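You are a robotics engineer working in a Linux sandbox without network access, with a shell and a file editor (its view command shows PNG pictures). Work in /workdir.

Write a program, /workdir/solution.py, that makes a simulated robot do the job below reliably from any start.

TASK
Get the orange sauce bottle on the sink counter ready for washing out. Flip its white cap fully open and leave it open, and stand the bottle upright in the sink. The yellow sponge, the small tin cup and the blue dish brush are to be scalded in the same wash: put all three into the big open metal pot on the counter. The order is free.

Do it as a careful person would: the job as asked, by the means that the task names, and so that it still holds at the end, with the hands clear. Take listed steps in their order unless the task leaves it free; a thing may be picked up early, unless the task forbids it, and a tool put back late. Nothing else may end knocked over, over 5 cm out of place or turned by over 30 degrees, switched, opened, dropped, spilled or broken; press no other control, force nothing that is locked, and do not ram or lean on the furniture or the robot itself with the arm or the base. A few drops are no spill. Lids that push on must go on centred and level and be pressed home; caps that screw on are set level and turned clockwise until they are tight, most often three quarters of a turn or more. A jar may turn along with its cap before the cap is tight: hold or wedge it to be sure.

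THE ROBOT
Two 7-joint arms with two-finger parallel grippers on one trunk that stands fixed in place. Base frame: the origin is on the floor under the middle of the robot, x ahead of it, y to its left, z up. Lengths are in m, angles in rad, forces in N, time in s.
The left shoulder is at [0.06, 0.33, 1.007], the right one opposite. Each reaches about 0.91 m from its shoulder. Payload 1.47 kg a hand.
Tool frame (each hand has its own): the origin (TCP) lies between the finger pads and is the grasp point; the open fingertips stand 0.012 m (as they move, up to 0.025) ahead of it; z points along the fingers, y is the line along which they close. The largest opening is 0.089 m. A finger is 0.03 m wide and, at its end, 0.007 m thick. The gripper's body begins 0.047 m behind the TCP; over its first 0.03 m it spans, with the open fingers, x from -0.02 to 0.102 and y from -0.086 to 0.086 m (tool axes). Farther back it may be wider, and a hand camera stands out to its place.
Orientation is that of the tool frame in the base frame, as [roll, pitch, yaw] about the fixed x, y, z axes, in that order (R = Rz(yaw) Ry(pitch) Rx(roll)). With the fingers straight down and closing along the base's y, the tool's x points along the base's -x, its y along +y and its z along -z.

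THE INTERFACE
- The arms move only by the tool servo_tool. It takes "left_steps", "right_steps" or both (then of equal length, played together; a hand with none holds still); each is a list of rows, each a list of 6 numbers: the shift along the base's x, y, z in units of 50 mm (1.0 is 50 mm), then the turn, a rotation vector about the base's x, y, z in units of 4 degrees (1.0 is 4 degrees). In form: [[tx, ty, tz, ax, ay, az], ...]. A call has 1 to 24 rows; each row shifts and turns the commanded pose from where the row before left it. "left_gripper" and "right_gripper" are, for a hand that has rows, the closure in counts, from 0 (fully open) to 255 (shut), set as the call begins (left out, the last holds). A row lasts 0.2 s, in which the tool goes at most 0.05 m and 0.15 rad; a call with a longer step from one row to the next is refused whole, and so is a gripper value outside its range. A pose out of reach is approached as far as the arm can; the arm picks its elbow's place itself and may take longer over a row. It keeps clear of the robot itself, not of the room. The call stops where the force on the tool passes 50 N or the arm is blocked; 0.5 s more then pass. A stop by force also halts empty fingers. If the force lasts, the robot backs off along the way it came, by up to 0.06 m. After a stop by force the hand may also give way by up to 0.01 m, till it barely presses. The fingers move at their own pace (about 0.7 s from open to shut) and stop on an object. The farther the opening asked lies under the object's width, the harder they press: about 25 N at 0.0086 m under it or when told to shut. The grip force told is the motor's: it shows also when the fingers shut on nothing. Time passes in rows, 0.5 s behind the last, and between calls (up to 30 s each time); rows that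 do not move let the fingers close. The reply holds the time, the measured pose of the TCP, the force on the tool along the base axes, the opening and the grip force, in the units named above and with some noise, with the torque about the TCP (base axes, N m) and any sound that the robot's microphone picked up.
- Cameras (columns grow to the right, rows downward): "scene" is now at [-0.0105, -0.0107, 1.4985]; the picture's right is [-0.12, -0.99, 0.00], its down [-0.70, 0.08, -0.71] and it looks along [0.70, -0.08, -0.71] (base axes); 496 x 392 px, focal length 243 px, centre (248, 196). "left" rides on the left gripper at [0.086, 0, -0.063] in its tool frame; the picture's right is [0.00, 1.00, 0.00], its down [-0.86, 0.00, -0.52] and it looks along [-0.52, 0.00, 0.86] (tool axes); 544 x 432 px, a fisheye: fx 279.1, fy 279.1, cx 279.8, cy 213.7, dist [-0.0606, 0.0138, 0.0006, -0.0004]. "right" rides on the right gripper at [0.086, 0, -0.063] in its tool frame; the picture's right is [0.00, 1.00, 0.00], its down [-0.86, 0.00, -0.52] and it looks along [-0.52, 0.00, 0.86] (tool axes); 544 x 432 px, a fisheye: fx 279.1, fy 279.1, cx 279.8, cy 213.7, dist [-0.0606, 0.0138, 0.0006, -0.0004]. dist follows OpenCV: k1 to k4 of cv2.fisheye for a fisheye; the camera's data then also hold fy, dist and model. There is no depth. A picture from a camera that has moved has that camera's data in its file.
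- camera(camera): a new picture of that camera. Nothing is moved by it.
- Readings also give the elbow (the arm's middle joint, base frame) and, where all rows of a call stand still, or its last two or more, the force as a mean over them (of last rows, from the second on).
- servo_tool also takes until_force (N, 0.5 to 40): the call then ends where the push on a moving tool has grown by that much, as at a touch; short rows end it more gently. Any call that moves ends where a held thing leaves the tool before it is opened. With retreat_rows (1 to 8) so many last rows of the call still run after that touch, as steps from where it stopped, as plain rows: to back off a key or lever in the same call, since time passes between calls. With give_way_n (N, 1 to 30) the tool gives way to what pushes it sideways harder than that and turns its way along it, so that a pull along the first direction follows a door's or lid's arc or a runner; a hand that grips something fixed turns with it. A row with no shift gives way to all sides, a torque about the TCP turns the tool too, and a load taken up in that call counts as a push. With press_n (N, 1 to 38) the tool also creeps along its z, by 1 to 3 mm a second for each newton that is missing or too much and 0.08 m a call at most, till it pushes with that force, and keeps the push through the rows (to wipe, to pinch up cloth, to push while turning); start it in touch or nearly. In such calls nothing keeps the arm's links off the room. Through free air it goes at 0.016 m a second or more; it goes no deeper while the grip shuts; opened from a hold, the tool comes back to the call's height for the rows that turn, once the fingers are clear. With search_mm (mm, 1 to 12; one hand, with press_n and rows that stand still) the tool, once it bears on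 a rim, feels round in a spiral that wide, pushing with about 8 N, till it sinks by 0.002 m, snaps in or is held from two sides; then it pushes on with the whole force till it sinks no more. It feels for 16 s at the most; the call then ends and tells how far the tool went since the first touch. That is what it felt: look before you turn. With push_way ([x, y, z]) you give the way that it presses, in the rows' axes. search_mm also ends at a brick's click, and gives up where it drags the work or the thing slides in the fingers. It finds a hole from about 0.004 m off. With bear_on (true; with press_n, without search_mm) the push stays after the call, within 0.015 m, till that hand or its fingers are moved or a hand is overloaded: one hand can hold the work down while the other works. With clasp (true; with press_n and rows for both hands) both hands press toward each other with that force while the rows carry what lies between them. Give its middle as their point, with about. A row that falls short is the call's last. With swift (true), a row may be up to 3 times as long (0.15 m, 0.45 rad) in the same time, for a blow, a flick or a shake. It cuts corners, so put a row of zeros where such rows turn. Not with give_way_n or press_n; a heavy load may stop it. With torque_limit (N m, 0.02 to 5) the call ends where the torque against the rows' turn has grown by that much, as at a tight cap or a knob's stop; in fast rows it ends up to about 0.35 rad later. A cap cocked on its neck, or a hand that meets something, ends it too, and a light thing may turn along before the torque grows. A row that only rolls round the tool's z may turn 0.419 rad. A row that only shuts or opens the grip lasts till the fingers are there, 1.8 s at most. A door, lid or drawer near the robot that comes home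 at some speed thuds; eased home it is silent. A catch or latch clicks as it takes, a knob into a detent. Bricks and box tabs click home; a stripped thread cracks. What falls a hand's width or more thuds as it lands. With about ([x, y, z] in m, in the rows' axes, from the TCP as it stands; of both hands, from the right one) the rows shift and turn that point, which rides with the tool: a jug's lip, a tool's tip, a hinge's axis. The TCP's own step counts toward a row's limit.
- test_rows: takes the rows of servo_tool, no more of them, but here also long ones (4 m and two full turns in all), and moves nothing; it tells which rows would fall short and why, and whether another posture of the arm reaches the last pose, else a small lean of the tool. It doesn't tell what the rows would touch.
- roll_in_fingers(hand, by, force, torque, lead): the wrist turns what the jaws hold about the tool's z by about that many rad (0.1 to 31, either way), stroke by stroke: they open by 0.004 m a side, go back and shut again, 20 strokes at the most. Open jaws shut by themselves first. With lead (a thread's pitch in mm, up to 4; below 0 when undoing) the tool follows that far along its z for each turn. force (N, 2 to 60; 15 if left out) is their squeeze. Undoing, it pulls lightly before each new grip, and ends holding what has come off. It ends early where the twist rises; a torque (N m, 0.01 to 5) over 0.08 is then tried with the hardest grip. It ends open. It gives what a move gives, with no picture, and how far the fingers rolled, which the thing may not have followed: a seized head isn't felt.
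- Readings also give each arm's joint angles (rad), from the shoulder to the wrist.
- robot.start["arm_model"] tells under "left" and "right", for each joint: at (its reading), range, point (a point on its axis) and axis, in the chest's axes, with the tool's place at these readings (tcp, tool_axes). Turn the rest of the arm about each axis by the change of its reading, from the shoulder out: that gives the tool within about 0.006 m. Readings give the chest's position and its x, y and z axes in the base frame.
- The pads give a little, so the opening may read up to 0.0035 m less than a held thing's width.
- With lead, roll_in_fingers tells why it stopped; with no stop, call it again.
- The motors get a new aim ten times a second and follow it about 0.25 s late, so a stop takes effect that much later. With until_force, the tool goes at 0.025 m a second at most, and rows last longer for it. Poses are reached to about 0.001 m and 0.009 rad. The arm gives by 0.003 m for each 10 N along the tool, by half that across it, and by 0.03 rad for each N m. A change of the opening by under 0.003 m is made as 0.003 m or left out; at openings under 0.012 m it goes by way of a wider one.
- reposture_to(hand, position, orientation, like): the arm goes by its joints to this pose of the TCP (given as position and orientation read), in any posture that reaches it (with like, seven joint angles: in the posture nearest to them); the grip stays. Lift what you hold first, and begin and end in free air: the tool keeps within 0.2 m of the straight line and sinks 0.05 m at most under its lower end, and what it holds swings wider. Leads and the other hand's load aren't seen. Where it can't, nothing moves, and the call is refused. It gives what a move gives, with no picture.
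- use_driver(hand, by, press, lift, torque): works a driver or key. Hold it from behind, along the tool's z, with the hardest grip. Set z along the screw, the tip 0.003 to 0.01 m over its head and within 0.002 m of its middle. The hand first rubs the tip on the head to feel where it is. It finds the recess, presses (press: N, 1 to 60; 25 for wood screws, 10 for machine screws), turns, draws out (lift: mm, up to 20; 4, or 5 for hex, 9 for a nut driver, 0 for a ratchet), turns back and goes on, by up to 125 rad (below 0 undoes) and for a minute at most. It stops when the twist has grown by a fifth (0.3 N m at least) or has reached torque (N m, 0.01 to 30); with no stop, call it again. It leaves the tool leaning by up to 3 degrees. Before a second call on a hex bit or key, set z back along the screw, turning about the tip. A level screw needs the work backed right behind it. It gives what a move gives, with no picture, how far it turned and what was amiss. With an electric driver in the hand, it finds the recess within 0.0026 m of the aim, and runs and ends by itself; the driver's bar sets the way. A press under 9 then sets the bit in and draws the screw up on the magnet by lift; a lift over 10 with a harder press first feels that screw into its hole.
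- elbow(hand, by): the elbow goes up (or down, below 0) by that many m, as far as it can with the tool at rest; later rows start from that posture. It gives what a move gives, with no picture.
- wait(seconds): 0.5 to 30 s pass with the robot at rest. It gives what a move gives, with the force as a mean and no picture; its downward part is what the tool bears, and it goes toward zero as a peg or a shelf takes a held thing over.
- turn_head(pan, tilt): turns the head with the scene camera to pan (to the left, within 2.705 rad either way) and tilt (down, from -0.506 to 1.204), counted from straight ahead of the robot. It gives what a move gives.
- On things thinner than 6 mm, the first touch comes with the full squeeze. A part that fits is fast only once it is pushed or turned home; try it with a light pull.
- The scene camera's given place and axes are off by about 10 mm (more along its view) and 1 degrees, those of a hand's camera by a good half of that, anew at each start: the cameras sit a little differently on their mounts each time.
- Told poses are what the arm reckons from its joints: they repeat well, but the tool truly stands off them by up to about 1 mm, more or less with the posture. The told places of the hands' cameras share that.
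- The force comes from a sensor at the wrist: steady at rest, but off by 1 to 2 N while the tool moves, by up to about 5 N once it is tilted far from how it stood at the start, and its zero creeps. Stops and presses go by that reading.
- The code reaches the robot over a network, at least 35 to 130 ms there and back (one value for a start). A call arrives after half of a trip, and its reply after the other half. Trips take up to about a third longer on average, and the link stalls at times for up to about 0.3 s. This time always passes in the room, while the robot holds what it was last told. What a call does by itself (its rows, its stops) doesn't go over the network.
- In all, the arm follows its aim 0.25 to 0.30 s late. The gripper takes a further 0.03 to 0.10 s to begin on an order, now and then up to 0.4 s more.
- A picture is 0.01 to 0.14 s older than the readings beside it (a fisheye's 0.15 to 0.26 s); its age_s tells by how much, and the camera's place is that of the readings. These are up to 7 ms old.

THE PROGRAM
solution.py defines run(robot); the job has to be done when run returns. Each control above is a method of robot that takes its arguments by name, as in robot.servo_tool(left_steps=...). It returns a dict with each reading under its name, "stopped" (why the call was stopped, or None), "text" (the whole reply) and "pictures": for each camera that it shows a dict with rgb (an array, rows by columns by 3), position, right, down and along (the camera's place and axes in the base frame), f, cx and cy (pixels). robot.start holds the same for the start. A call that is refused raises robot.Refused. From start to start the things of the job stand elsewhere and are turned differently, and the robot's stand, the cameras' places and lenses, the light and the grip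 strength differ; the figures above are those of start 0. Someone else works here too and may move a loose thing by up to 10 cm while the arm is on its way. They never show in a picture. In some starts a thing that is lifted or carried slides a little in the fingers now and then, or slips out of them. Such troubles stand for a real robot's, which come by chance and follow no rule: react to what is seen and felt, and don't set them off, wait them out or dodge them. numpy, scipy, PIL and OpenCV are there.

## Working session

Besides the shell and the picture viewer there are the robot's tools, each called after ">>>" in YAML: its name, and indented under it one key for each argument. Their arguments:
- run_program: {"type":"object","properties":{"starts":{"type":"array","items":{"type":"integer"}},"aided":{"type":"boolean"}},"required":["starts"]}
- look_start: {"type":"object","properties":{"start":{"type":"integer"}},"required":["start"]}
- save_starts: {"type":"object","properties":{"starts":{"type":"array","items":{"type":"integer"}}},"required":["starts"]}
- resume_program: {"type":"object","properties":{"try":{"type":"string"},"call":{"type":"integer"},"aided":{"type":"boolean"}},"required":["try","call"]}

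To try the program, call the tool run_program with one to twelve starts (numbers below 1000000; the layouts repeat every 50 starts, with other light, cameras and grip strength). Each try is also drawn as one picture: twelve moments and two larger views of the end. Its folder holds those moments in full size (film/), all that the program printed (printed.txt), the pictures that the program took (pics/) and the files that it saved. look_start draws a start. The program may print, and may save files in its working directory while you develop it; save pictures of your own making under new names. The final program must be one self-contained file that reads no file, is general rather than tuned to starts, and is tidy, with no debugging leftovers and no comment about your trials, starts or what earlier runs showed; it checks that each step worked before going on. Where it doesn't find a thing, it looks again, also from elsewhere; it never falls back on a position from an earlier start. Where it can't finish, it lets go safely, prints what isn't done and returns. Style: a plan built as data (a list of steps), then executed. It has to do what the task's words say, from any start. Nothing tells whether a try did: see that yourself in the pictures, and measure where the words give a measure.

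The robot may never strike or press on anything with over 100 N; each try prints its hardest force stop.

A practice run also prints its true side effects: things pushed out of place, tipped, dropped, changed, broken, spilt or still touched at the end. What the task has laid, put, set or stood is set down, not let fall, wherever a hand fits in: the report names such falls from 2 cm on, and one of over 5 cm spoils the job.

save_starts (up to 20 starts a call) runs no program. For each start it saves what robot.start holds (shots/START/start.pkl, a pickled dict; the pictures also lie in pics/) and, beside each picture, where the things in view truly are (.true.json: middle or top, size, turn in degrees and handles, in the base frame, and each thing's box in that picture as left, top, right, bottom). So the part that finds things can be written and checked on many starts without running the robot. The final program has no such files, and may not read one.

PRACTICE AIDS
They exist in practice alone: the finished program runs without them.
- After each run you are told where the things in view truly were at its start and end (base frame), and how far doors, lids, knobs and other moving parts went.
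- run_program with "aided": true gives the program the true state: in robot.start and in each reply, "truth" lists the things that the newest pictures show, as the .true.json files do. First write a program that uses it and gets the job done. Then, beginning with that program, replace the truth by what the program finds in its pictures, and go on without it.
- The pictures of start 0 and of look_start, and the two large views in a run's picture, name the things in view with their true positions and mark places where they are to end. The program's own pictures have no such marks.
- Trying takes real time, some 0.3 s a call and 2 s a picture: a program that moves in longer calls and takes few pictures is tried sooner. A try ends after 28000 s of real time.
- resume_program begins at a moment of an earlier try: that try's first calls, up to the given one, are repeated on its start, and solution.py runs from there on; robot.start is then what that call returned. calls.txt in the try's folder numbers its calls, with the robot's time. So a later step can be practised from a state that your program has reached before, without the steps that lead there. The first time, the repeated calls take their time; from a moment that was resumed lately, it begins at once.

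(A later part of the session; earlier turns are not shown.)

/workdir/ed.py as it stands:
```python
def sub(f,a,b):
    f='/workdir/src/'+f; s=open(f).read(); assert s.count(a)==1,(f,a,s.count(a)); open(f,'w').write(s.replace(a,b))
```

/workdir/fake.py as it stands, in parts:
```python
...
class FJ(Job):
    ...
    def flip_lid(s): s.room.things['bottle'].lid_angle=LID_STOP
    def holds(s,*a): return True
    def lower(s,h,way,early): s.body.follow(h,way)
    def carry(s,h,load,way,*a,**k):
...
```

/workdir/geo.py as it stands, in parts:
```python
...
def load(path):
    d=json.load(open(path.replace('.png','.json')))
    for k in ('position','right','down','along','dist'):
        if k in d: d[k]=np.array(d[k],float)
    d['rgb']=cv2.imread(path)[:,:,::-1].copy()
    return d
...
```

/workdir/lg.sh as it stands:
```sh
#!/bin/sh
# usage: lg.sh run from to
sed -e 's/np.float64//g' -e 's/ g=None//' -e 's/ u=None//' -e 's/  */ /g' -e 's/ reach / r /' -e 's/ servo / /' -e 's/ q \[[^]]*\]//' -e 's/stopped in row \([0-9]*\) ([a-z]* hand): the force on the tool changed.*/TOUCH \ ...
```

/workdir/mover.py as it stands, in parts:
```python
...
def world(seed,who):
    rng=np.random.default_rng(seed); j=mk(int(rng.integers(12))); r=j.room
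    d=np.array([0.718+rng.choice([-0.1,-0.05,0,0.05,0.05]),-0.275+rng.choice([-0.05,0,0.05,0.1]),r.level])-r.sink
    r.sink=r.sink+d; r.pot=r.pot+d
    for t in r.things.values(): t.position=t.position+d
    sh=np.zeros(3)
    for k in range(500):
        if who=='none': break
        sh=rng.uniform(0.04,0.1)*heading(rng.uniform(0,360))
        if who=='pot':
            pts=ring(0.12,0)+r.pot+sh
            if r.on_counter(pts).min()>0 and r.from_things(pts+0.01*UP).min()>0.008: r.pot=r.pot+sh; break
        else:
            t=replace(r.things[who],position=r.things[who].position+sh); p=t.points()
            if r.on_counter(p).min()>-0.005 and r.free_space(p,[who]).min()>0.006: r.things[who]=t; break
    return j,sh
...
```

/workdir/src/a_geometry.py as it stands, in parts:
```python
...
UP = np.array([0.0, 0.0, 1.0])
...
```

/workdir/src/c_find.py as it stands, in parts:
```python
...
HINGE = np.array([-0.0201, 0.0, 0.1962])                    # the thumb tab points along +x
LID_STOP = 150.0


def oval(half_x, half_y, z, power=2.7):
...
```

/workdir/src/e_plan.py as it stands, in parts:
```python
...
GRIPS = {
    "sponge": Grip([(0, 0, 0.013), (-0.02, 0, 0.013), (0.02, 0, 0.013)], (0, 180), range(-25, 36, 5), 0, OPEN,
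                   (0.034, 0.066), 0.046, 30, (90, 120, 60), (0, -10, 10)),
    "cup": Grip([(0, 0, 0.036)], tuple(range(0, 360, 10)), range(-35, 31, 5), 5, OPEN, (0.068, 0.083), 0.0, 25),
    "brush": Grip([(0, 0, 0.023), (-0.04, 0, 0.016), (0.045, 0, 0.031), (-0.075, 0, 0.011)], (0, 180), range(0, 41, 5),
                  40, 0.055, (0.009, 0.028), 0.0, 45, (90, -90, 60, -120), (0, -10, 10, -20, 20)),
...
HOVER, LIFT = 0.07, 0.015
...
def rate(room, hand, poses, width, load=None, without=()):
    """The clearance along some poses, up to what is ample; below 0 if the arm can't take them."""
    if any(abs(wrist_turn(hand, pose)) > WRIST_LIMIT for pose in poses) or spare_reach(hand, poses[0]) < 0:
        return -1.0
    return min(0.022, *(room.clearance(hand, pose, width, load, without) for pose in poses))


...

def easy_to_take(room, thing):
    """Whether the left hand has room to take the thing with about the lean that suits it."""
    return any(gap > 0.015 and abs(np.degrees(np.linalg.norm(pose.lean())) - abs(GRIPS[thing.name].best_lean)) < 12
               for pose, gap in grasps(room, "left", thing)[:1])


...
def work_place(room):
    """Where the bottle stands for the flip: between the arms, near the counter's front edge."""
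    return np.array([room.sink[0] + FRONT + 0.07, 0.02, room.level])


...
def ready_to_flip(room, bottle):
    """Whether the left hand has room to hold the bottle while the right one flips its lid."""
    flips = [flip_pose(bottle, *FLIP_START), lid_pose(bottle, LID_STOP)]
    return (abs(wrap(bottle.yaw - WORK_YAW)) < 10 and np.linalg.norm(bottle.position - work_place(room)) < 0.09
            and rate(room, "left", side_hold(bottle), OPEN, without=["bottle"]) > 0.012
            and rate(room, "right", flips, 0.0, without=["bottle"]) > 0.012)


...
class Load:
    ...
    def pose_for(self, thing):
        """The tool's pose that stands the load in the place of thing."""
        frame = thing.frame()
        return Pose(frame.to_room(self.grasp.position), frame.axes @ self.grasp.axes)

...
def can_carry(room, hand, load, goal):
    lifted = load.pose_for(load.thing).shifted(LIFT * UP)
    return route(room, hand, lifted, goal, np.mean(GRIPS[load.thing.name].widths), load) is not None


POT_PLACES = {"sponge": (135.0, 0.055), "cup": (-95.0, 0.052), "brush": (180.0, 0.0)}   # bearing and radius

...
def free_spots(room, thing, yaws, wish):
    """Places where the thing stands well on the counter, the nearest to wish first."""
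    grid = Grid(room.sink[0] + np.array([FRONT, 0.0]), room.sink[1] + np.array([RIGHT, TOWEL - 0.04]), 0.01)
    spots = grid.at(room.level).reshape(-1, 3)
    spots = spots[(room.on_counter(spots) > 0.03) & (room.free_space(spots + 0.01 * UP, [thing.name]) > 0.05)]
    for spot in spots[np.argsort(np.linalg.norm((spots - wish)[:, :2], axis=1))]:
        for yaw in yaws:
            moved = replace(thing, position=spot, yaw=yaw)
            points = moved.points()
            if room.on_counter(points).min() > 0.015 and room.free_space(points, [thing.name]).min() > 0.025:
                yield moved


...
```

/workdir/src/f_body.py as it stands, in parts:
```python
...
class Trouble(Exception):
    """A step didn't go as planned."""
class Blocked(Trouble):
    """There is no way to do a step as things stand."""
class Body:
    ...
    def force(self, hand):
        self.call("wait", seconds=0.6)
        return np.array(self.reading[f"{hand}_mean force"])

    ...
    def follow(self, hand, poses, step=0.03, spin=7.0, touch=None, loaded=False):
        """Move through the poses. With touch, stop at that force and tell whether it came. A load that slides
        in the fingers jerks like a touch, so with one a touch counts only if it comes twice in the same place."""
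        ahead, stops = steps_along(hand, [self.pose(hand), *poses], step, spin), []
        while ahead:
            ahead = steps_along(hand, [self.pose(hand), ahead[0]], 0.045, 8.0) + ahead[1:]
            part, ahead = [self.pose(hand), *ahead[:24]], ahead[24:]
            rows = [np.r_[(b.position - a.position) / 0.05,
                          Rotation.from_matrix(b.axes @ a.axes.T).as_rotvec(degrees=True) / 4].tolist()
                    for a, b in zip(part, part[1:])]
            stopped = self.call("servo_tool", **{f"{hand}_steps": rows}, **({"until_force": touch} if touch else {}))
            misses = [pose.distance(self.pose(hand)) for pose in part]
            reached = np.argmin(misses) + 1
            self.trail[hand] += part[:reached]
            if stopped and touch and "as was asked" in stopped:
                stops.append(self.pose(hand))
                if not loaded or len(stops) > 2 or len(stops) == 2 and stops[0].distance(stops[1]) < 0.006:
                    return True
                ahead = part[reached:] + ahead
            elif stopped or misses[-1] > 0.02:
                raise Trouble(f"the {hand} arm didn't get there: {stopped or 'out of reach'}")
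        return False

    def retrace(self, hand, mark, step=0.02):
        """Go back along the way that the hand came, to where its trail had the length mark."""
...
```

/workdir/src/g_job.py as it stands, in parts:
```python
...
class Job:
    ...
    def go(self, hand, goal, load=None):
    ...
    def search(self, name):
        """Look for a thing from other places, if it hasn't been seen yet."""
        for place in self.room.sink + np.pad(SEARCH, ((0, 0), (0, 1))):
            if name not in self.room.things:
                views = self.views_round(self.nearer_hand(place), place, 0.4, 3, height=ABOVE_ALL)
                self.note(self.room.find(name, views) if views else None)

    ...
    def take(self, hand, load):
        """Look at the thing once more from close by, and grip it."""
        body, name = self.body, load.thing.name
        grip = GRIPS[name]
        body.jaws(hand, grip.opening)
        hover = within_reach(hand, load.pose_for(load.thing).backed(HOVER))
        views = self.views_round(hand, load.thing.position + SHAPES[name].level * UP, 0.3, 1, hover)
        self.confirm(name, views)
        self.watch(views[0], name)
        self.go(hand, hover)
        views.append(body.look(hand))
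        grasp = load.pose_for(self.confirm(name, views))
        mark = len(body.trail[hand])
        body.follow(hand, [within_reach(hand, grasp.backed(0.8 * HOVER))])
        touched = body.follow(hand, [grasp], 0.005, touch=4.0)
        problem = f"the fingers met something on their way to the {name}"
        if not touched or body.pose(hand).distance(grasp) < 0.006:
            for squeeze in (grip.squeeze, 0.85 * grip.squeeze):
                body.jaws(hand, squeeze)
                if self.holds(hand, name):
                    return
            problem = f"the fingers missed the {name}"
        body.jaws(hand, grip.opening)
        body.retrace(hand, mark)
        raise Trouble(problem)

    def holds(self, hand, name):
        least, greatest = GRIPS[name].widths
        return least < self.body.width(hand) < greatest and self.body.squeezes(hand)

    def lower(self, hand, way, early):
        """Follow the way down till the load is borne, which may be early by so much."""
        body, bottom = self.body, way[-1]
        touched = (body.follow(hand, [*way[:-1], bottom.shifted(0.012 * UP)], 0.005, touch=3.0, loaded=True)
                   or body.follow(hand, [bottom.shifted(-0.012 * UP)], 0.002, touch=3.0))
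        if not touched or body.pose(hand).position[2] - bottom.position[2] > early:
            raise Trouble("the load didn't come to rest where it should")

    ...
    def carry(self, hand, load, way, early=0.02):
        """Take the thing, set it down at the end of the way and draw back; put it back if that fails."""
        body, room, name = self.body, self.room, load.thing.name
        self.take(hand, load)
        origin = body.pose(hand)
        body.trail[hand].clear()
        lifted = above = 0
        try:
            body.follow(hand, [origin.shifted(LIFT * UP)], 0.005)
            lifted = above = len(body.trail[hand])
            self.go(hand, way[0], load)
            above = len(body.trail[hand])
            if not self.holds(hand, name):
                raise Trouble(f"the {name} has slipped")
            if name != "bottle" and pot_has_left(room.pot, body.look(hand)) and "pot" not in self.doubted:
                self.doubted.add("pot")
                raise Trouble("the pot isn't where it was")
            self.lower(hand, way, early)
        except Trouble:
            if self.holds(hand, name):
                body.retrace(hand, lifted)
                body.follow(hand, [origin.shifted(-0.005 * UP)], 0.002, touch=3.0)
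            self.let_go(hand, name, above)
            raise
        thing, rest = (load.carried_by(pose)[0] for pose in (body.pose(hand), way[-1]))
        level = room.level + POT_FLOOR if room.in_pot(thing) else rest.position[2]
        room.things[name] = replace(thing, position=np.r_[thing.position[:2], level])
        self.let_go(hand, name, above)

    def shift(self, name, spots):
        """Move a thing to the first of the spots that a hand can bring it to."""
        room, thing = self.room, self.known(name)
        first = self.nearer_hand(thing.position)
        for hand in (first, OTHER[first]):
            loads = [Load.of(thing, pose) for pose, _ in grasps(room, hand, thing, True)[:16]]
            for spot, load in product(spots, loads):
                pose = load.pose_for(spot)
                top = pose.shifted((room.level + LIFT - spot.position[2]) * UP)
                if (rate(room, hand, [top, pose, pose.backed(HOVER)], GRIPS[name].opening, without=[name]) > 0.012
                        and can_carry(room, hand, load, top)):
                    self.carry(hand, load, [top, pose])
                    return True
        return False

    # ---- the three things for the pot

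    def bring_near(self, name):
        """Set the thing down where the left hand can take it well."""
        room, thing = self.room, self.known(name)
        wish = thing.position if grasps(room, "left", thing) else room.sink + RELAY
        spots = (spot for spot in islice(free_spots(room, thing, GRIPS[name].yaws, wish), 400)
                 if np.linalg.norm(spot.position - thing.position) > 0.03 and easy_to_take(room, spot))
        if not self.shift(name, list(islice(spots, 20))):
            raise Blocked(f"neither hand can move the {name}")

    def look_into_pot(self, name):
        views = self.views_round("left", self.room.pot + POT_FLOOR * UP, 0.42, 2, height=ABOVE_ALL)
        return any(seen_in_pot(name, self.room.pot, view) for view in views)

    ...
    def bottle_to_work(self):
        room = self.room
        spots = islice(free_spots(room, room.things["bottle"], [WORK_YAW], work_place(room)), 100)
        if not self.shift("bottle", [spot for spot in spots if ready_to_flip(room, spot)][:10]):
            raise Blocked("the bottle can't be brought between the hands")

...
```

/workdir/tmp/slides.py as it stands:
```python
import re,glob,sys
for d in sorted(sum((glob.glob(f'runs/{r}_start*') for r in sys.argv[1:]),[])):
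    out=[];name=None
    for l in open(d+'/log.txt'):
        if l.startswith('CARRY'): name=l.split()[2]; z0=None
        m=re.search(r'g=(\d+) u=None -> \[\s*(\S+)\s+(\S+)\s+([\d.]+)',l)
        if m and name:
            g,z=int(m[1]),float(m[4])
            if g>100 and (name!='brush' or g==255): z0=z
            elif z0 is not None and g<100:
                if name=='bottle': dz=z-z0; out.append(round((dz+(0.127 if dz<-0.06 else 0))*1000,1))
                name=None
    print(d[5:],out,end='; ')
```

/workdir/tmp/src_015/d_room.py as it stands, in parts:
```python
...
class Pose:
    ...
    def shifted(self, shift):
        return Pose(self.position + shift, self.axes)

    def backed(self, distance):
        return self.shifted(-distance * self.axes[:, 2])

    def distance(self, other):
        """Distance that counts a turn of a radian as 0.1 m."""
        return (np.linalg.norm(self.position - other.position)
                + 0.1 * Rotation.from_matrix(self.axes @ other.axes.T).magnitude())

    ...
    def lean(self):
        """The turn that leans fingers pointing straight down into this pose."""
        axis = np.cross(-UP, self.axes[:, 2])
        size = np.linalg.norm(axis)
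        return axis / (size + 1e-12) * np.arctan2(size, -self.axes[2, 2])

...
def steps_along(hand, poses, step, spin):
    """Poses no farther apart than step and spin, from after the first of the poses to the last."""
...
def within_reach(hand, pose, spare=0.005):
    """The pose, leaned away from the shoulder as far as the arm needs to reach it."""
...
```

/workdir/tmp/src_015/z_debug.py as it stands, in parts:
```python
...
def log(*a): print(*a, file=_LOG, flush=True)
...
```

```bash
cd /workdir; for s in 163 251; do ./lg.sh 021_start$s 1 500 | grep -B7 -A4 "TROUBLE" | cut -c1-170; echo; done; python3 tmp/slides.py 021; echo; cat tmp/mv2.txt | cut -c1-230
```

```text
 283.7 left n=1 -> [0.485 0.2787 1.0851] side -12 turn -6 lean [0. 0.] r 0.160 F [-0.5, 0.1, -0.5] w 0.0696 gf 0.1
 286.7 left n=12 u=4.0 -> [0.4852 0.279 1.0279] side -13 turn -6 lean [0. 0.] r 0.197 F [-0.7, 0.0, -0.3] w 0.0696 gf 0.1
 288.5 left n=1 g=255 -> [0.485 0.2793 1.0283] side -13 turn -6 lean [-0. -0.] r 0.199 F [-0.3, -0.1, -0.4] w 0.0395 gf 20.8
 289.8 left n=3 -> [0.4847 0.2795 1.0433] side -13 turn -6 lean [ 0. -0.] r 0.189 F [-0.3, 0.8, -0.7] w 0.0395 gf 20.8
 291.0 left n=24 u=3.0 -> [0.4852 0.2757 1.0432] side -15 turn -7 lean [-0. -0.] r 0.189 F [-0.3, -1.5, -0.3] w 0.0395 gf 21.3 TOUCH 3
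 292.5 left n=24 u=3.0 -> [0.487 0.2676 1.0435] side -20 turn -12 lean [ 0. -0.] r 0.187 F [-0.4, -0.7, -0.1] w 0.0395 gf 21.3 TOUCH 4
 295.5 left n=24 u=3.0 -> [0.4945 0.2257 1.0437] side -40 turn -26 lean [ 0. -0.] r 0.175 F [-0.9, -0.5, -0.2] w 0.0395 gf 20.9 TOUCH 12
TROUBLE the bottle has touched something
 297.7 left n=7 -> [0.4842 0.2799 1.0431] side -13 turn -6 lean [ 0. -0.] r 0.189 F [-0.6, -0.9, -0.4] w 0.0395 gf 20.6
 298.9 left n=10 u=3.0 -> [0.4844 0.28 1.0431] side -13 turn -6 lean [ 0. -0.] r 0.189 F [-0.7, 0.3, -0.3] w 0.0395 gf 20.9 TOUCH 3
 300.2 left n=1 g=54 -> [0.4844 0.2798 1.0431] side -13 turn -6 lean [1. 0.] r 0.188 F [-0.6, 0.3, -0.4] w 0.0703 gf 0.1
 301.8 left n=5 -> [0.4844 0.2782 1.113 ] side -13 turn -5 lean [ 1. -0.] r 0.142 F [-0.2, 0.0, -0.5] w 0.0703 gf 0.1

CONFIRM bottle [0.5764 0.0128 0.8315] yaw -140.7 lid 150 shift [ 0.1 -0.3 0. ] 0.1 cert [(0.92), (0.64)]
 437.7 right n=1 -> [0.5638 0.0017 1.084 ] side 39 turn 7 lean [ 10. -11.] r 0.087 F [0.0, 0.4, -0.1] w 0.0697 gf 0.1
 440.7 right n=12 u=4.0 -> [0.5744 0.0113 1.0277] side 39 turn 6 lean [ 10. -12.] r 0.104 F [0.2, -0.2, 0.3] w 0.0697 gf 0.0
 442.4 right n=1 g=255 -> [0.574 0.0117 1.0279] side 39 turn 6 lean [ 9. -12.] r 0.104 F [-0.3, 0.2, 0.1] w 0.0393 gf 27.1
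 444.2 right n=3 -> [0.5737 0.0121 1.0452] side 39 turn 6 lean [ 10. -12.] r 0.095 F [-0.7, 0.8, 2.6] w 0.0395 gf 28.0
 445.6 right n=24 u=3.0 -> [0.5804 0.0044 1.0452] side 38 turn 6 lean [ 9. -12.] r 0.095 F [0.3, -0.8, 1.9] w 0.0395 gf 27.6 TOUCH 4
 446.7 right n=24 u=3.0 -> [0.5795 0.0041 1.0453] side 38 turn 6 lean [ 9. -12.] r 0.095 F [-0.8, 0.4, 2.1] w 0.0395 gf 27.9 TOUCH 2
TROUBLE the bottle has touched something
 447.8 right n=1 -> [0.5758 0.0092 1.0455] side 39 turn 6 lean [ 9. -12.] r 0.094 F [1.6, -2.7, 4.6] w 0.0395 gf 28.1
 449.1 right n=12 u=3.0 -> [0.5764 0.0087 1.0453] side 39 turn 6 lean [ 9. -12.] r 0.095 F [0.1, -1.1, 0.9] w 0.0395 gf 27.8 TOUCH 4
 450.3 right n=1 g=54 -> [0.5762 0.009 1.0454] side 39 turn 6 lean [ 9. -12.] r 0.095 F [0.0, -0.3, 0.0] w 0.0699 gf 0.1
 451.9 right n=5 -> [ 0.562 -0.0006 1.1131] side 39 turn 6 lean [ 9. -12.] r 0.074 F [0.0, -0.4, 0.0] w 0.0699 gf 0.1

021_start150 [0.1, 1.1]; 021_start153 [0.1, 1.2]; 021_start156 [0.2, 1.2]; 021_start159 [0.0, 5.4]; 021_start160 [0.4, 6.4]; 021_start161 [0.7, 1.3]; 021_start163 [14.8, -0.6, 1.1]; 021_start165 [-0.4, 1.0]; 021_start167 [0.1, 1.2]; 021_start202 [0.4, 1.6]; 021_start218 [-0.2, 1.8]; 021_start251 [0.0, 17.5, 3.6]; 
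(100, 'brush') [ 0.05 -0.05] [-0.152  0.286] cuL brR brL spR spL boL boR 14  ['neither hand can move the sponge']
(101, 'brush') [0.05 0.05] [-0.155  0.245] spR spL cuL brR brR brL boL boR 45  ['no way into the pot for the brush']
(109, 'brush') [0. 0.] [-0.18   0.192] cuL brL spR spL boL boR 22  ['neither hand can move the sponge']
(115, 'brush') [ 0.05 -0.05] [-0.176  0.207] cuL brR brR brL spR spL boL boR 87  ['neither hand can move the sponge', 'no way into the pot for the brush']
(117, 'brush') [0.05 0.  ] [-0.178  0.244] cuL brR spR spL brR brL boL boR 123  ['neither hand can move the sponge', 'no way into the pot for the brush']
(120, 'brush') [ 0.05 -0.05] [-0.237  0.226] cuL brR brR brR brL boL boR 126 FAIL ['neither hand can move the sponge', 'no way into the pot for the brush']
(121, 'brush') [0.05 0.  ] [-0.185  0.199] cuL brL spR spL boL boR 20  ['neither hand can move the sponge']
(100, 'cup') [ 0.05 -0.05] [0.03  0.557] cuL brR brR brL spR spL boL boR 60  ['neither hand can move the sponge', 'no way into the pot for the brush']
(115, 'cup') [ 0.05 -0.05] [0.005 0.569] cuL brR brL spR spL boL boR 32  ['neither hand can move the sponge']
(120, 'cup') [ 0.05 -0.05] [-0.094  0.513] cuL brR brL spR spL boL boR 33  ['neither hand can move the sponge']
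(100, 'sponge') [ 0.05 -0.05] [-0.209 -0.122] cuL brR brR brL spR spL boL boR 49  ['neither hand can move the sponge', 'no way into the pot for the brush']
(115, 'sponge') [ 0.05 -0.05] [-0.201 -0.127] cuL brR brL spR spL boL boR 37  ['neither hand can move the sponge']
(120, 'sponge') [ 0.05 -0.05] [-0.212 -0.141] cuL brR brL spR spL boL boR 46  ['neither hand can move the sponge']
(100, 'bottle') [ 0.05 -0.05] [-0.171  0.501] cuL brL spR spL boL boR 17  ['neither hand can move the sponge']
(115, 'bottle') [ 0.05 -0.05] [-0.203  0.495] cuL brR brL spR spL boL boR 28  ['neither hand can move the sponge']
(119, 'bottle') [0.05 0.05] [-0.133  0.574] spR spL brL boL cuL boR 37  ['neither hand can move the cup']
(120, 'bottle') [ 0.05 -0.05] [-0.204  0.533] cuL brL spR spL boL boR 16  ['neither hand can move the sponge']
(100, 'pot') [ 0.05 -0.05] [0.064 0.374] cuL brR cuL cuR brR brR brR boL boR 369 FAIL ['neither hand can move the sponge', 'no way into the pot for the cup', 'neither hand can move the cup', 'no way into the pot for the brush']
(115, 'pot') [ 0.05 -0.05] [0.099 0.366] spR spR spR spR cuL cuL cuL cuL brR brR brR brR boL boR 488 FAIL ['no way into the pot for the sponge', 'no way into the pot for the cup', 'no way into the pot for the brush']
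(118, 'pot') [0.05 0.05] [0.077 0.377] spR spR spL brL boL cuL boR 141  ['no way into the pot for the sponge', 'neither hand can move the cup']
(119, 'pot') [0.05 0.05] [0.092 0.373] spR spR spR spR brL boL cuL cuL boR 342 FAIL ['no way into the pot for the sponge', 'neither hand can move the cup', 'no way into the pot for the cup']
(120, 'pot') [ 0.05 -0.05] [-0.033  0.366] cuL brR brR brL spR spL boL boR 34  ['neither hand can move the sponge', 'no way into the pot for the brush']
(121, 'pot') [0.05 0.  ] [0.061 0.368] spR spL spR spL cuL cuL cuL cuL brR brR brL boL boR 431 FAIL ['no way into the pot for the sponge', 'no way into the pot for the cup', 'no way into the pot for the brush']
(122, 'pot') [ 0.05 -0.05] [0.084 0.4  ] spR spR spR spR brR brR brR brR boL boR 197 FAIL ['no way into the pot for the sponge', 'neither hand can move the cup', 'no way into the pot for the brush']
(123, 'pot') [0.05 0.05] [-0.079  0.348] spR spL cuL brL brL 14 FAIL ["the bottle can't be brought between the hands"]
{('brush', 'trouble'): 6, ('brush', 'ok'): 17, ('brush', 'fail'): 1, ('cup', 'trouble'): 3, ('cup', 'ok'): 21, ('sponge', 'trouble'): 3, ('sponge', 'ok'): 21, ('bottle', 'trouble'): 4, ('bottle', 'ok'): 20, ('pot', 'fail'): 6, ('p
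```

```bash
cd /workdir && python3 - <<'E'
import glob,re
w=[]
for f in glob.glob('runs/02[01]_start*/log.txt'):
    L=open(f).read().split('\n'); name=None
    for i,l in enumerate(L):
        if l.startswith('CARRY'): name=l.split()[2]
        if name=='bottle' and 'g=255' in l and re.search(r' w 0.039',l):
            F=lambda s: float(re.search(r'F \[\S+ \S+ (\S+)\]',s)[1]); w.append(round(F(L[i-2])-F(L[i+1]),1)); name=None
print(sorted(w))
E
python3 - <<'E'
from ed import sub
sub('f_body.py','''        """Move through the poses. With touch, stop at that force and tell whether it came. A load that slides
        in the fingers jerks like a touch, so with one a touch counts only if it comes twice in the same place."""
        ahead, stops = steps_along(hand, [self.pose(hand), *poses], step, spin), []
''','''        """Move through the poses. With touch, stop at that force and tell whether it came. A load that slides
        in the fingers jerks like a touch, so with a load the force has to last or to come again."""
        ahead, stops = steps_along(hand, [self.pose(hand), *poses], step, spin), []
        rest = self.force(hand) if loaded else None
''')
sub('f_body.py','''                if not loaded or len(stops) > 2 or len(stops) == 2 and stops[0].distance(stops[1]) < 0.006:
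                    return True
''','''                again = len(stops) > 2 or (len(stops) == 2 and stops[0].distance(stops[1]) < 0.006)
                if not loaded or again or np.linalg.norm(self.force(hand) - rest) > 2.0:
                    return True
''')
sub('g_job.py','''        """Look at the thing once more from close by, and grip it."""''','''        """Look at the thing once more from close by and grip it; return the force on the empty hand."""''')
sub('g_job.py','''        mark = len(body.trail[hand])
        body.follow(hand, [within_reach(hand, grasp.backed(0.8 * HOVER))])
''','''        mark, empty = len(body.trail[hand]), body.force(hand)
        body.follow(hand, [within_reach(hand, grasp.backed(0.8 * HOVER))])
''')
sub('g_job.py','''                if self.holds(hand, name):
                    return
''','''                if self.holds(hand, name):
                    return empty
''')
sub('g_job.py','''    def lower(self, hand''','''    def bears(self, hand, name, empty):
        """Whether the thing hangs in the fingers. The bottle may slip down and stand with its cap still in them."""
        return self.holds(hand, name) and (name != "bottle" or (empty - self.body.force(hand))[2] > BOTTLE_WEIGHT / 2)

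    def lower(self, hand''')
sub('g_job.py','''        self.take(hand, load)
        origin = body.pose(hand)
''','''        empty = self.take(hand, load)
        origin = body.pose(hand)
''')
sub('g_job.py','''            self.go(hand, way[0], load)
            above = len(body.trail[hand])
            if not self.holds(hand, name):
                raise Trouble(f"the {name} has slipped")
''','''            if self.bears(hand, name, empty):
                self.go(hand, way[0], load)
            above = len(body.trail[hand])
            if not self.bears(hand, name, empty):
                raise Trouble(f"the {name} has slipped")
''')
sub('g_job.py','''            if self.holds(hand, name):
                body.retrace(hand, lifted)
''','''            if self.bears(hand, name, empty):
                body.retrace(hand, lifted)
''')
sub('c_find.py','LID_STOP = 150.0\n','LID_STOP = 150.0\nBOTTLE_WEIGHT = 5.6\n')
sub('g_job.py','''    def shift(self, name, spots):
        """Move a thing to the first of the spots that a hand can bring it to."""
''','''    def shift(self, name, spots, suits=lambda spot: True):
        """Move a thing to the first of the spots that suits it and that a hand can bring it to."""
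''')
s=open('src/g_job.py').read()
a=s.index('            for spot, load in product(spots, loads):'); b=s.index('    # ---- the three things')
s=s[:a]+'''            for spot in spots:
                plan = next(filter(None, (plan_for_spot(room, hand, load, spot) for load in loads)), None)
                if plan and suits(spot):
                    self.carry(hand, *plan)
                    return True
        return False

'''+s[b:]
a=s.index('        spots = (spot for spot in islice(free_spots(room, thing, GRIPS'); b=s.index('    def look_into_pot')
s=s[:a]+'''        for tolerance in (12, 30):
            spots = (spot for spot in islice(free_spots(room, thing, GRIPS[name].yaws, wish), 400)
                     if np.linalg.norm(spot.position - thing.position) > 0.03 and easy_to_take(room, spot, tolerance))
            if self.shift(name, list(islice(spots, 24)), partial(plan_for_pot, room)):
                return
        raise Blocked(f"neither hand can move the {name} to a better place")

'''+s[b:]
s=s.replace('work_place(room)), 100)','work_place(room)), 200)')
open('src/g_job.py','w').write(s)
sub('e_plan.py','''def easy_to_take(room, thing):''','''def easy_to_take(room, thing, tolerance):''')
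sub('e_plan.py','''    return any(gap > 0.015 and abs(np.degrees(np.linalg.norm(pose.lean())) - abs(GRIPS[thing.name].best_lean)) < 12
''','''    return any(gap > 0.015 and abs(np.degrees(np.linalg.norm(pose.lean())) - GRIPS[thing.name].best_lean) < tolerance
''')
sub('e_plan.py','''POT_PLACES =''','''def plan_for_spot(room, hand, load, spot):
    """The load and its way down to a spot on the counter or in the sink; None if the hand can't bring it there."""
    name, pose = load.thing.name, load.pose_for(spot)
    top = pose.shifted((room.level + LIFT - spot.position[2]) * UP)
    roomy = rate(room, hand, [top, pose, pose.backed(HOVER)], GRIPS[name].opening, without=[name]) > 0.012
    return (load, [top, pose]) if roomy and can_carry(room, hand, load, top) else None


POT_PLACES =''')
sub('e_plan.py','TOWEL - 0.04]), 0.01)','TOWEL - 0.04]), 0.012)')
sub('e_plan.py','work_place(room)) < 0.09','work_place(room)) < 0.13')
s=open('fake.py').read().replace("    def holds(s,*a): return True","    def holds(s,*a): return True\n    def bears(s,*a): return True"); open('fake.py','w').write(s)
s=open('mover.py').read().replace("    sh=np.zeros(3)\n","    sh=np.zeros(3)\n    if rng.random()<0.3: r.things['brush'].position=r.sink+[-0.23,0.228,0]\n"); open('mover.py','w').write(s)
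E
./build.sh; (timeout 3000 python3 mover.py 100 130 none brush > tmp/mv3.txt 2>&1 &); sleep 560; cat tmp/mv3.txt | cut -c1-200
```

```text
[-2.7, 0.2, 5.5, 5.5, 5.6, 5.7, 5.8, 5.8, 5.9, 5.9, 5.9, 5.9, 5.9, 5.9, 6.0, 6.0, 6.0, 6.0, 6.0, 6.0, 6.0, 6.1, 6.1, 6.1, 6.1, 6.1, 6.1, 6.1, 6.2, 6.2, 6.2, 6.2, 6.2, 6.2, 6.3, 6.3, 6.3, 6.3, 6.3, 6.4, 6.4, 6.4, 6.4, 6.5, 6.5, 6.5, 6.5, 6.6, 6.6, 6.7, 6.7]
1630 solution.py
(104, 'brush') [0.05 0.  ] [-0.238  0.143] cuL brL spR spL boL boR 22  ['neither hand can move the sponge to a better place']
```

```bash
cd /workdir; cat tmp/mv3.txt | tail -50; wc -l src/*.py; cat build.sh
```

```text
(104, 'brush') [0.05 0.  ] [-0.238  0.143] cuL brL spR spL boL boR 22  ['neither hand can move the sponge to a better place']
{('none', 'ok'): 30, ('brush', 'ok'): 29, ('brush', 'trouble'): 1}
   65 src/a_geometry.py
  219 src/b_view.py
  228 src/c_find.py
  246 src/d_room.py
  275 src/e_plan.py
   96 src/f_body.py
  423 src/g_job.py
   78 src/z_debug.py
 1630 total
#!/bin/sh
cd /workdir; if [ "$1" = final ]; then cat src/[a-y]_*.py > solution.py; else cat src/[a-z]_*.py > solution.py; fi; python3 -m py_compile solution.py; wc -l solution.py
```

```bash
cd /workdir; cat src/a_geometry.py src/b_view.py
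```

```text
from collections import Counter
from contextlib import contextmanager
from dataclasses import dataclass, replace
from functools import lru_cache, partial
from itertools import islice, product
from typing import Callable

import cv2
import numpy as np
from scipy.optimize import least_squares, minimize
from scipy.spatial.transform import Rotation

UP = np.array([0.0, 0.0, 1.0])


# ---------------------------------------------------------------- geometry

def heading(azimuth):
    """Level unit vector; all angles in this program are in degrees."""
    a = np.radians(azimuth)
    return np.array([np.cos(a), np.sin(a), 0.0])


def azimuth_of(vector):
    return float(np.degrees(np.arctan2(vector[1], vector[0])))


def wrap(angle):
    return (angle + 180.0) % 360.0 - 180.0


def turn(axis, angle):
    return Rotation.from_rotvec(np.asarray(axis, float) * np.radians(angle)).as_matrix()


def hand_axes(camera_side, lean=0.0, toward=None):
    """Tool axes with the fingers down and the camera on the given side,
    then leaned so that the fingers point toward an azimuth."""
    x = heading(camera_side)
    down = np.column_stack([x, np.cross(-UP, x), -UP])
    return turn(heading((camera_side if toward is None else toward) - 90.0), lean) @ down


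def ring(radius, z, count=36):
    a = np.arange(count) * 2 * np.pi / count
    return np.column_stack([radius * np.cos(a), radius * np.sin(a), np.full(count, float(z))])


def block(xs, ys, zs):
    return np.array([(x, y, z) for x in xs for y in ys for z in zs], float)


def placed(points, position, yaw=0.0):
    return points @ turn(UP, yaw).T + position


def climb(score, start, steps):
    """Parameters near start at which score is greatest."""
    best, steps = np.array(start, float), np.array(steps, float)
    for scale in (1.0, 0.4):
        simplex = np.vstack([np.zeros(len(best)), scale * np.eye(len(best))])
        found = minimize(lambda u: -score(best + u * steps), simplex[0], method="Nelder-Mead",
                         options={"initial_simplex": simplex, "xatol": 0.03, "fatol": 1.0})
        best = best + found.x * steps
    return best


# ---------------------------------------------------------------- pictures

class View:
    """One picture, with the geometry of its camera."""

    def __init__(self, camera, picture, hand=None):
        self.camera, self.hand, self.rgb = camera, hand, np.ascontiguousarray(picture["rgb"])
        self.told_position = np.array(picture["position"], float)
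        self.told_axes = np.array([picture[k] for k in ("right", "down", "along")], float)
        self.focal = np.array([picture["f"], picture.get("fy", picture["f"])], float)
        self.centre = np.array([picture["cx"], picture["cy"]], float)
        self.dist = np.array(picture["dist"], float) if picture.get("model") == "fisheye" else None
        self.mount(np.zeros(6))

    def mount(self, error):
        """Correct the camera's place by a shift and a turn in its own axes."""
        self.position = self.told_position + error[:3] @ self.told_axes
        self.axes = Rotation.from_rotvec(error[3:]).as_matrix().T @ self.told_axes
        self.maps = {}
        return self

    def bend(self, angle):
        k, a2 = self.dist, angle * angle
        return 1 + a2 * (k[0] + a2 * (k[1] + a2 * (k[2] + a2 * k[3])))

    def project(self, points):
        q = (np.asarray(points, float) - self.position) @ self.axes.T
        if self.dist is None:
            return self.centre + self.focal * q[..., :2] / np.maximum(q[..., 2:], 1e-3)
        r = np.linalg.norm(q[..., :2], axis=-1, keepdims=True) + 1e-12
        angle = np.minimum(np.arctan2(r, q[..., 2:]), 1.7)
        return self.centre + self.focal * q[..., :2] / r * angle * self.bend(angle)

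    def rays(self, pixels):
        m = (np.asarray(pixels, float) - self.centre) / self.focal
        r = np.linalg.norm(m, axis=-1, keepdims=True) + 1e-12
        angle = np.arctan(r)
        if self.dist is not None:
            for _ in range(10):
                angle = r / self.bend(angle)
        return np.concatenate([m / r * np.sin(angle), np.cos(angle)], axis=-1) @ self.axes

    def on_level(self, pixels, z):
        d = self.rays(pixels)
        return self.position + d * (z - self.position[2]) / d[..., 2:]

    def clear_pixels(self):
        """1 where the picture shows the room, 0 on its border and on the camera's own fingers."""
        valid = np.zeros(self.rgb.shape[:2], np.uint8)
        valid[2:-2, 2:-2] = 1
        if self.dist is not None:
            rows, cols = np.indices(valid.shape)
            valid[np.hypot(cols - self.centre[0], rows - self.centre[1]) > 1.0 * self.focal[0]] = 0
        if self.hand is not None:
            valid[int(0.88 * len(valid)):] = 0
            position, axes, width = self.hand
            tip = 0.027 - 0.013 * (width / 0.089) ** 2
            for side in (-1, 1):
                inner = side * (width / 2 - 0.002)
                for part in (block((-0.017, 0.017), (inner, inner + side * 0.014), (tip, -0.04)),
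                             block((-0.02, 0.02), (inner, inner + side * 0.04), (-0.032, -0.07))):
                    corners = self.project(part @ axes.T + position).astype(np.int32)
                    cv2.fillConvexPoly(valid, cv2.convexHull(corners), 0)
        return valid.astype(np.float32)

    def map(self, kind):
        if kind not in self.maps:
            self.maps[kind] = (self.clear_pixels() if kind == "clear" else
                               edge_field(self.rgb) if kind == "edges" else colour_map(self.rgb, kind))
        return self.maps[kind]

    def from_above(self, image, points):
        """The image as seen at a grid of points in the room."""
        return sample(image, self.project(points))

    def outline(self, points, count=64):
        """Evenly spaced pixels round a convex body, with their outward normals."""
        hull = cv2.convexHull(self.project(points).astype(np.float32))[:, 0]
        hull = np.vstack([hull, hull[:1]])
        run = np.r_[0, np.cumsum(np.linalg.norm(np.diff(hull, axis=0), axis=1))]
        at = np.arange(count) * run[-1] / count
        pixels = np.column_stack([np.interp(at, run, hull[:, 0]), np.interp(at, run, hull[:, 1])])
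        along = np.roll(pixels, -1, 0) - np.roll(pixels, 1, 0)
        along /= np.linalg.norm(along, axis=1, keepdims=True) + 1e-9
        return pixels, np.column_stack([along[:, 1], -along[:, 0]])

    def edges_along(self, pixels, normals):
        field = sample(self.map("edges"), pixels)
        along = field[:, 0] * (normals[:, 0] ** 2 - normals[:, 1] ** 2) + field[:, 1] * 2 * normals.prod(1)
        return along * sample(self.map("clear"), pixels)

    def edge_support(self, points):
        """How well edges in the picture follow the outline of a convex body."""
        return float(np.mean(self.edges_along(*self.outline(points))))

    def colour_support(self, points, colour):
        """How well a colour ends at the outline of a convex body."""
        pixels, normals = self.outline(points)
        steps = np.array([1.0, 2.0, 4.0])[:, None, None] * normals
        drop = sample(self.map(colour), pixels - steps) - sample(self.map(colour), pixels + steps)
        return float(np.mean(drop * sample(self.map("clear"), pixels)))

    def shows(self, points):
        """Share of the points that lie in the clear part of the picture."""
        return float(np.mean(sample(self.map("clear"), self.project(points))))


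def sample(image, pixels):
    pixels = np.asarray(pixels, np.float32)
    if pixels.ndim == 2:
        return sample(image, pixels[None])[0]
    return cv2.remap(image, pixels[..., 0], pixels[..., 1], cv2.INTER_LINEAR)


def edge_field(rgb):
    """Edge direction as a doubled angle, scaled by the edge's strength among its neighbours."""
    image = cv2.GaussianBlur(np.sqrt(rgb.astype(np.float32) + 4), (0, 0), 1.0)
    gx, gy = cv2.Sobel(image, -1, 1, 0) / 8, cv2.Sobel(image, -1, 0, 1) / 8
    strength = np.sqrt((gx * gx + gy * gy).sum(2)) + 1e-6
    scale = strength * (cv2.GaussianBlur(strength, (0, 0), 5.0) + 0.1 + 0.3 * strength)
    return np.dstack([(gx * gx - gy * gy).sum(2) / scale, 2 * (gx * gy).sum(2) / scale])


def ramp(values, low, high):
    return np.clip((values - low) / (high - low), 0, 1)


COLOURS = {  # hue, half width of the hue, saturation from which it counts
    "yellow": (52, 15, 0.50),
    "orange": (22, 10, 0.66),
    "blue": (222, 18, 0.35),
}


def colour_map(rgb, name):
    image = cv2.GaussianBlur(rgb.astype(np.float32) / 255, (0, 0), 0.8)
    hue, saturation, value = cv2.split(cv2.cvtColor(image, cv2.COLOR_RGB2HSV))
    middle, width, least = COLOURS[name]
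    return (ramp(np.abs(wrap(hue - middle)), width + 4, width - 2)
            * ramp(saturation, least - 0.08, least + 0.08) * ramp(value, 0.08, 0.16)).astype(np.float32)


class Grid:
    """A level grid of points; rows run along x and columns along y."""

    def __init__(self, x_range, y_range, step):
        self.step = step
        self.x, self.y = np.meshgrid(np.arange(*x_range, step), np.arange(*y_range, step), indexing="ij")

    def at(self, z):
        return np.dstack([self.x, self.y, np.full_like(self.x, z)])

    def edges(self, view, z):
        points = self.at(z)
        return edge_field(view.from_above(view.rgb, points)) * self.clear(view, points)[..., None]

    @staticmethod
    def clear(view, points):
        return cv2.erode(view.from_above(view.map("clear"), points), np.ones((5, 5), np.uint8))

    def match(self, field, points, normals):
        """Mean edge support for a level curve, for each place of its origin on the grid."""
        cells = np.round(points[:, :2] / self.step).astype(int)
        reach = np.abs(cells).max(0)
        kernels = np.zeros((2, *(2 * reach + 1)), np.float32)
        where = tuple((cells + reach).T)
        np.add.at(kernels[0], where, normals[:, 1] ** 2 - normals[:, 0] ** 2)
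        np.add.at(kernels[1], where, 2 * normals[:, 0] * normals[:, 1])
        return sum(cv2.filter2D(field[..., k], -1, kernels[k], borderType=cv2.BORDER_CONSTANT)
                   for k in (0, 1)) / len(points)

    def peaks(self, score, count):
        top = np.flatnonzero(score >= cv2.dilate(score, np.ones((9, 9), np.uint8)))
        top = top[np.argsort(-score.ravel()[top])[:count]]
        return np.column_stack([self.x.ravel()[top], self.y.ravel()[top]])


def calibrate(views, level):
    """The counter's height and each camera's mounting error, found by making
    the pattern of the counter top agree in all views."""
    grid = Grid((0.3, 1.05), (-0.7, 0.7), 0.0012)
    points = grid.at(level)
    features = []
    for view in views:
        grey = cv2.cvtColor(view.from_above(view.rgb, points), cv2.COLOR_RGB2GRAY)
        mask = (grid.clear(view, points) > 0.5).astype(np.uint8)
        keys, codes = cv2.SIFT_create(3000, contrastThreshold=0.02).detectAndCompute(
            cv2.createCLAHE(3.0, (6, 6)).apply(grey), mask)
        spots = sample(points.astype(np.float32), [key.pt for key in keys]).astype(float)
        features.append((spots, view.project(spots), codes))
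    pairs = []
    for i, (spots, pixels, codes) in enumerate(features):
        for j, (other_spots, other_pixels, other_codes) in enumerate(features[:i]):
            near = np.linalg.norm(spots[:, None, :2] - other_spots[None, :, :2], axis=2) < 0.04
            matches = cv2.BFMatcher().knnMatch(codes, other_codes, 2, mask=near.astype(np.uint8))
            good = np.array([(m[0].queryIdx, m[0].trainIdx) for m in matches
                             if len(m) == 2 and m[0].distance < 0.65 * m[1].distance])
            if len(good) >= 10:
                pairs.append((views[i], pixels[good[:, 0]], views[j], other_pixels[good[:, 1]]))
    cameras = sorted({view.camera for view in views})
    spread = np.r_[0.003, np.tile([0.006] * 3 + [0.012] * 3, len(cameras))]

    def apply(x):
        errors = {camera: x[1 + 6 * k:7 + 6 * k] for k, camera in enumerate(cameras)}
        for view in views:
            view.mount(errors[view.camera])
        return level + x[0], errors

    def misfit(x):
        z = apply(x)[0]
        return np.concatenate([(a.on_level(p, z) - b.on_level(q, z))[:, :2].ravel() / 0.001
                               for a, p, b, q in pairs] + [x / spread])

    x = np.zeros(len(spread))
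    for scale in (4.0, 1.0, 0.7):
        x = least_squares(misfit, x, loss="cauchy", f_scale=scale, x_scale=0.01).x
    return apply(x)
```

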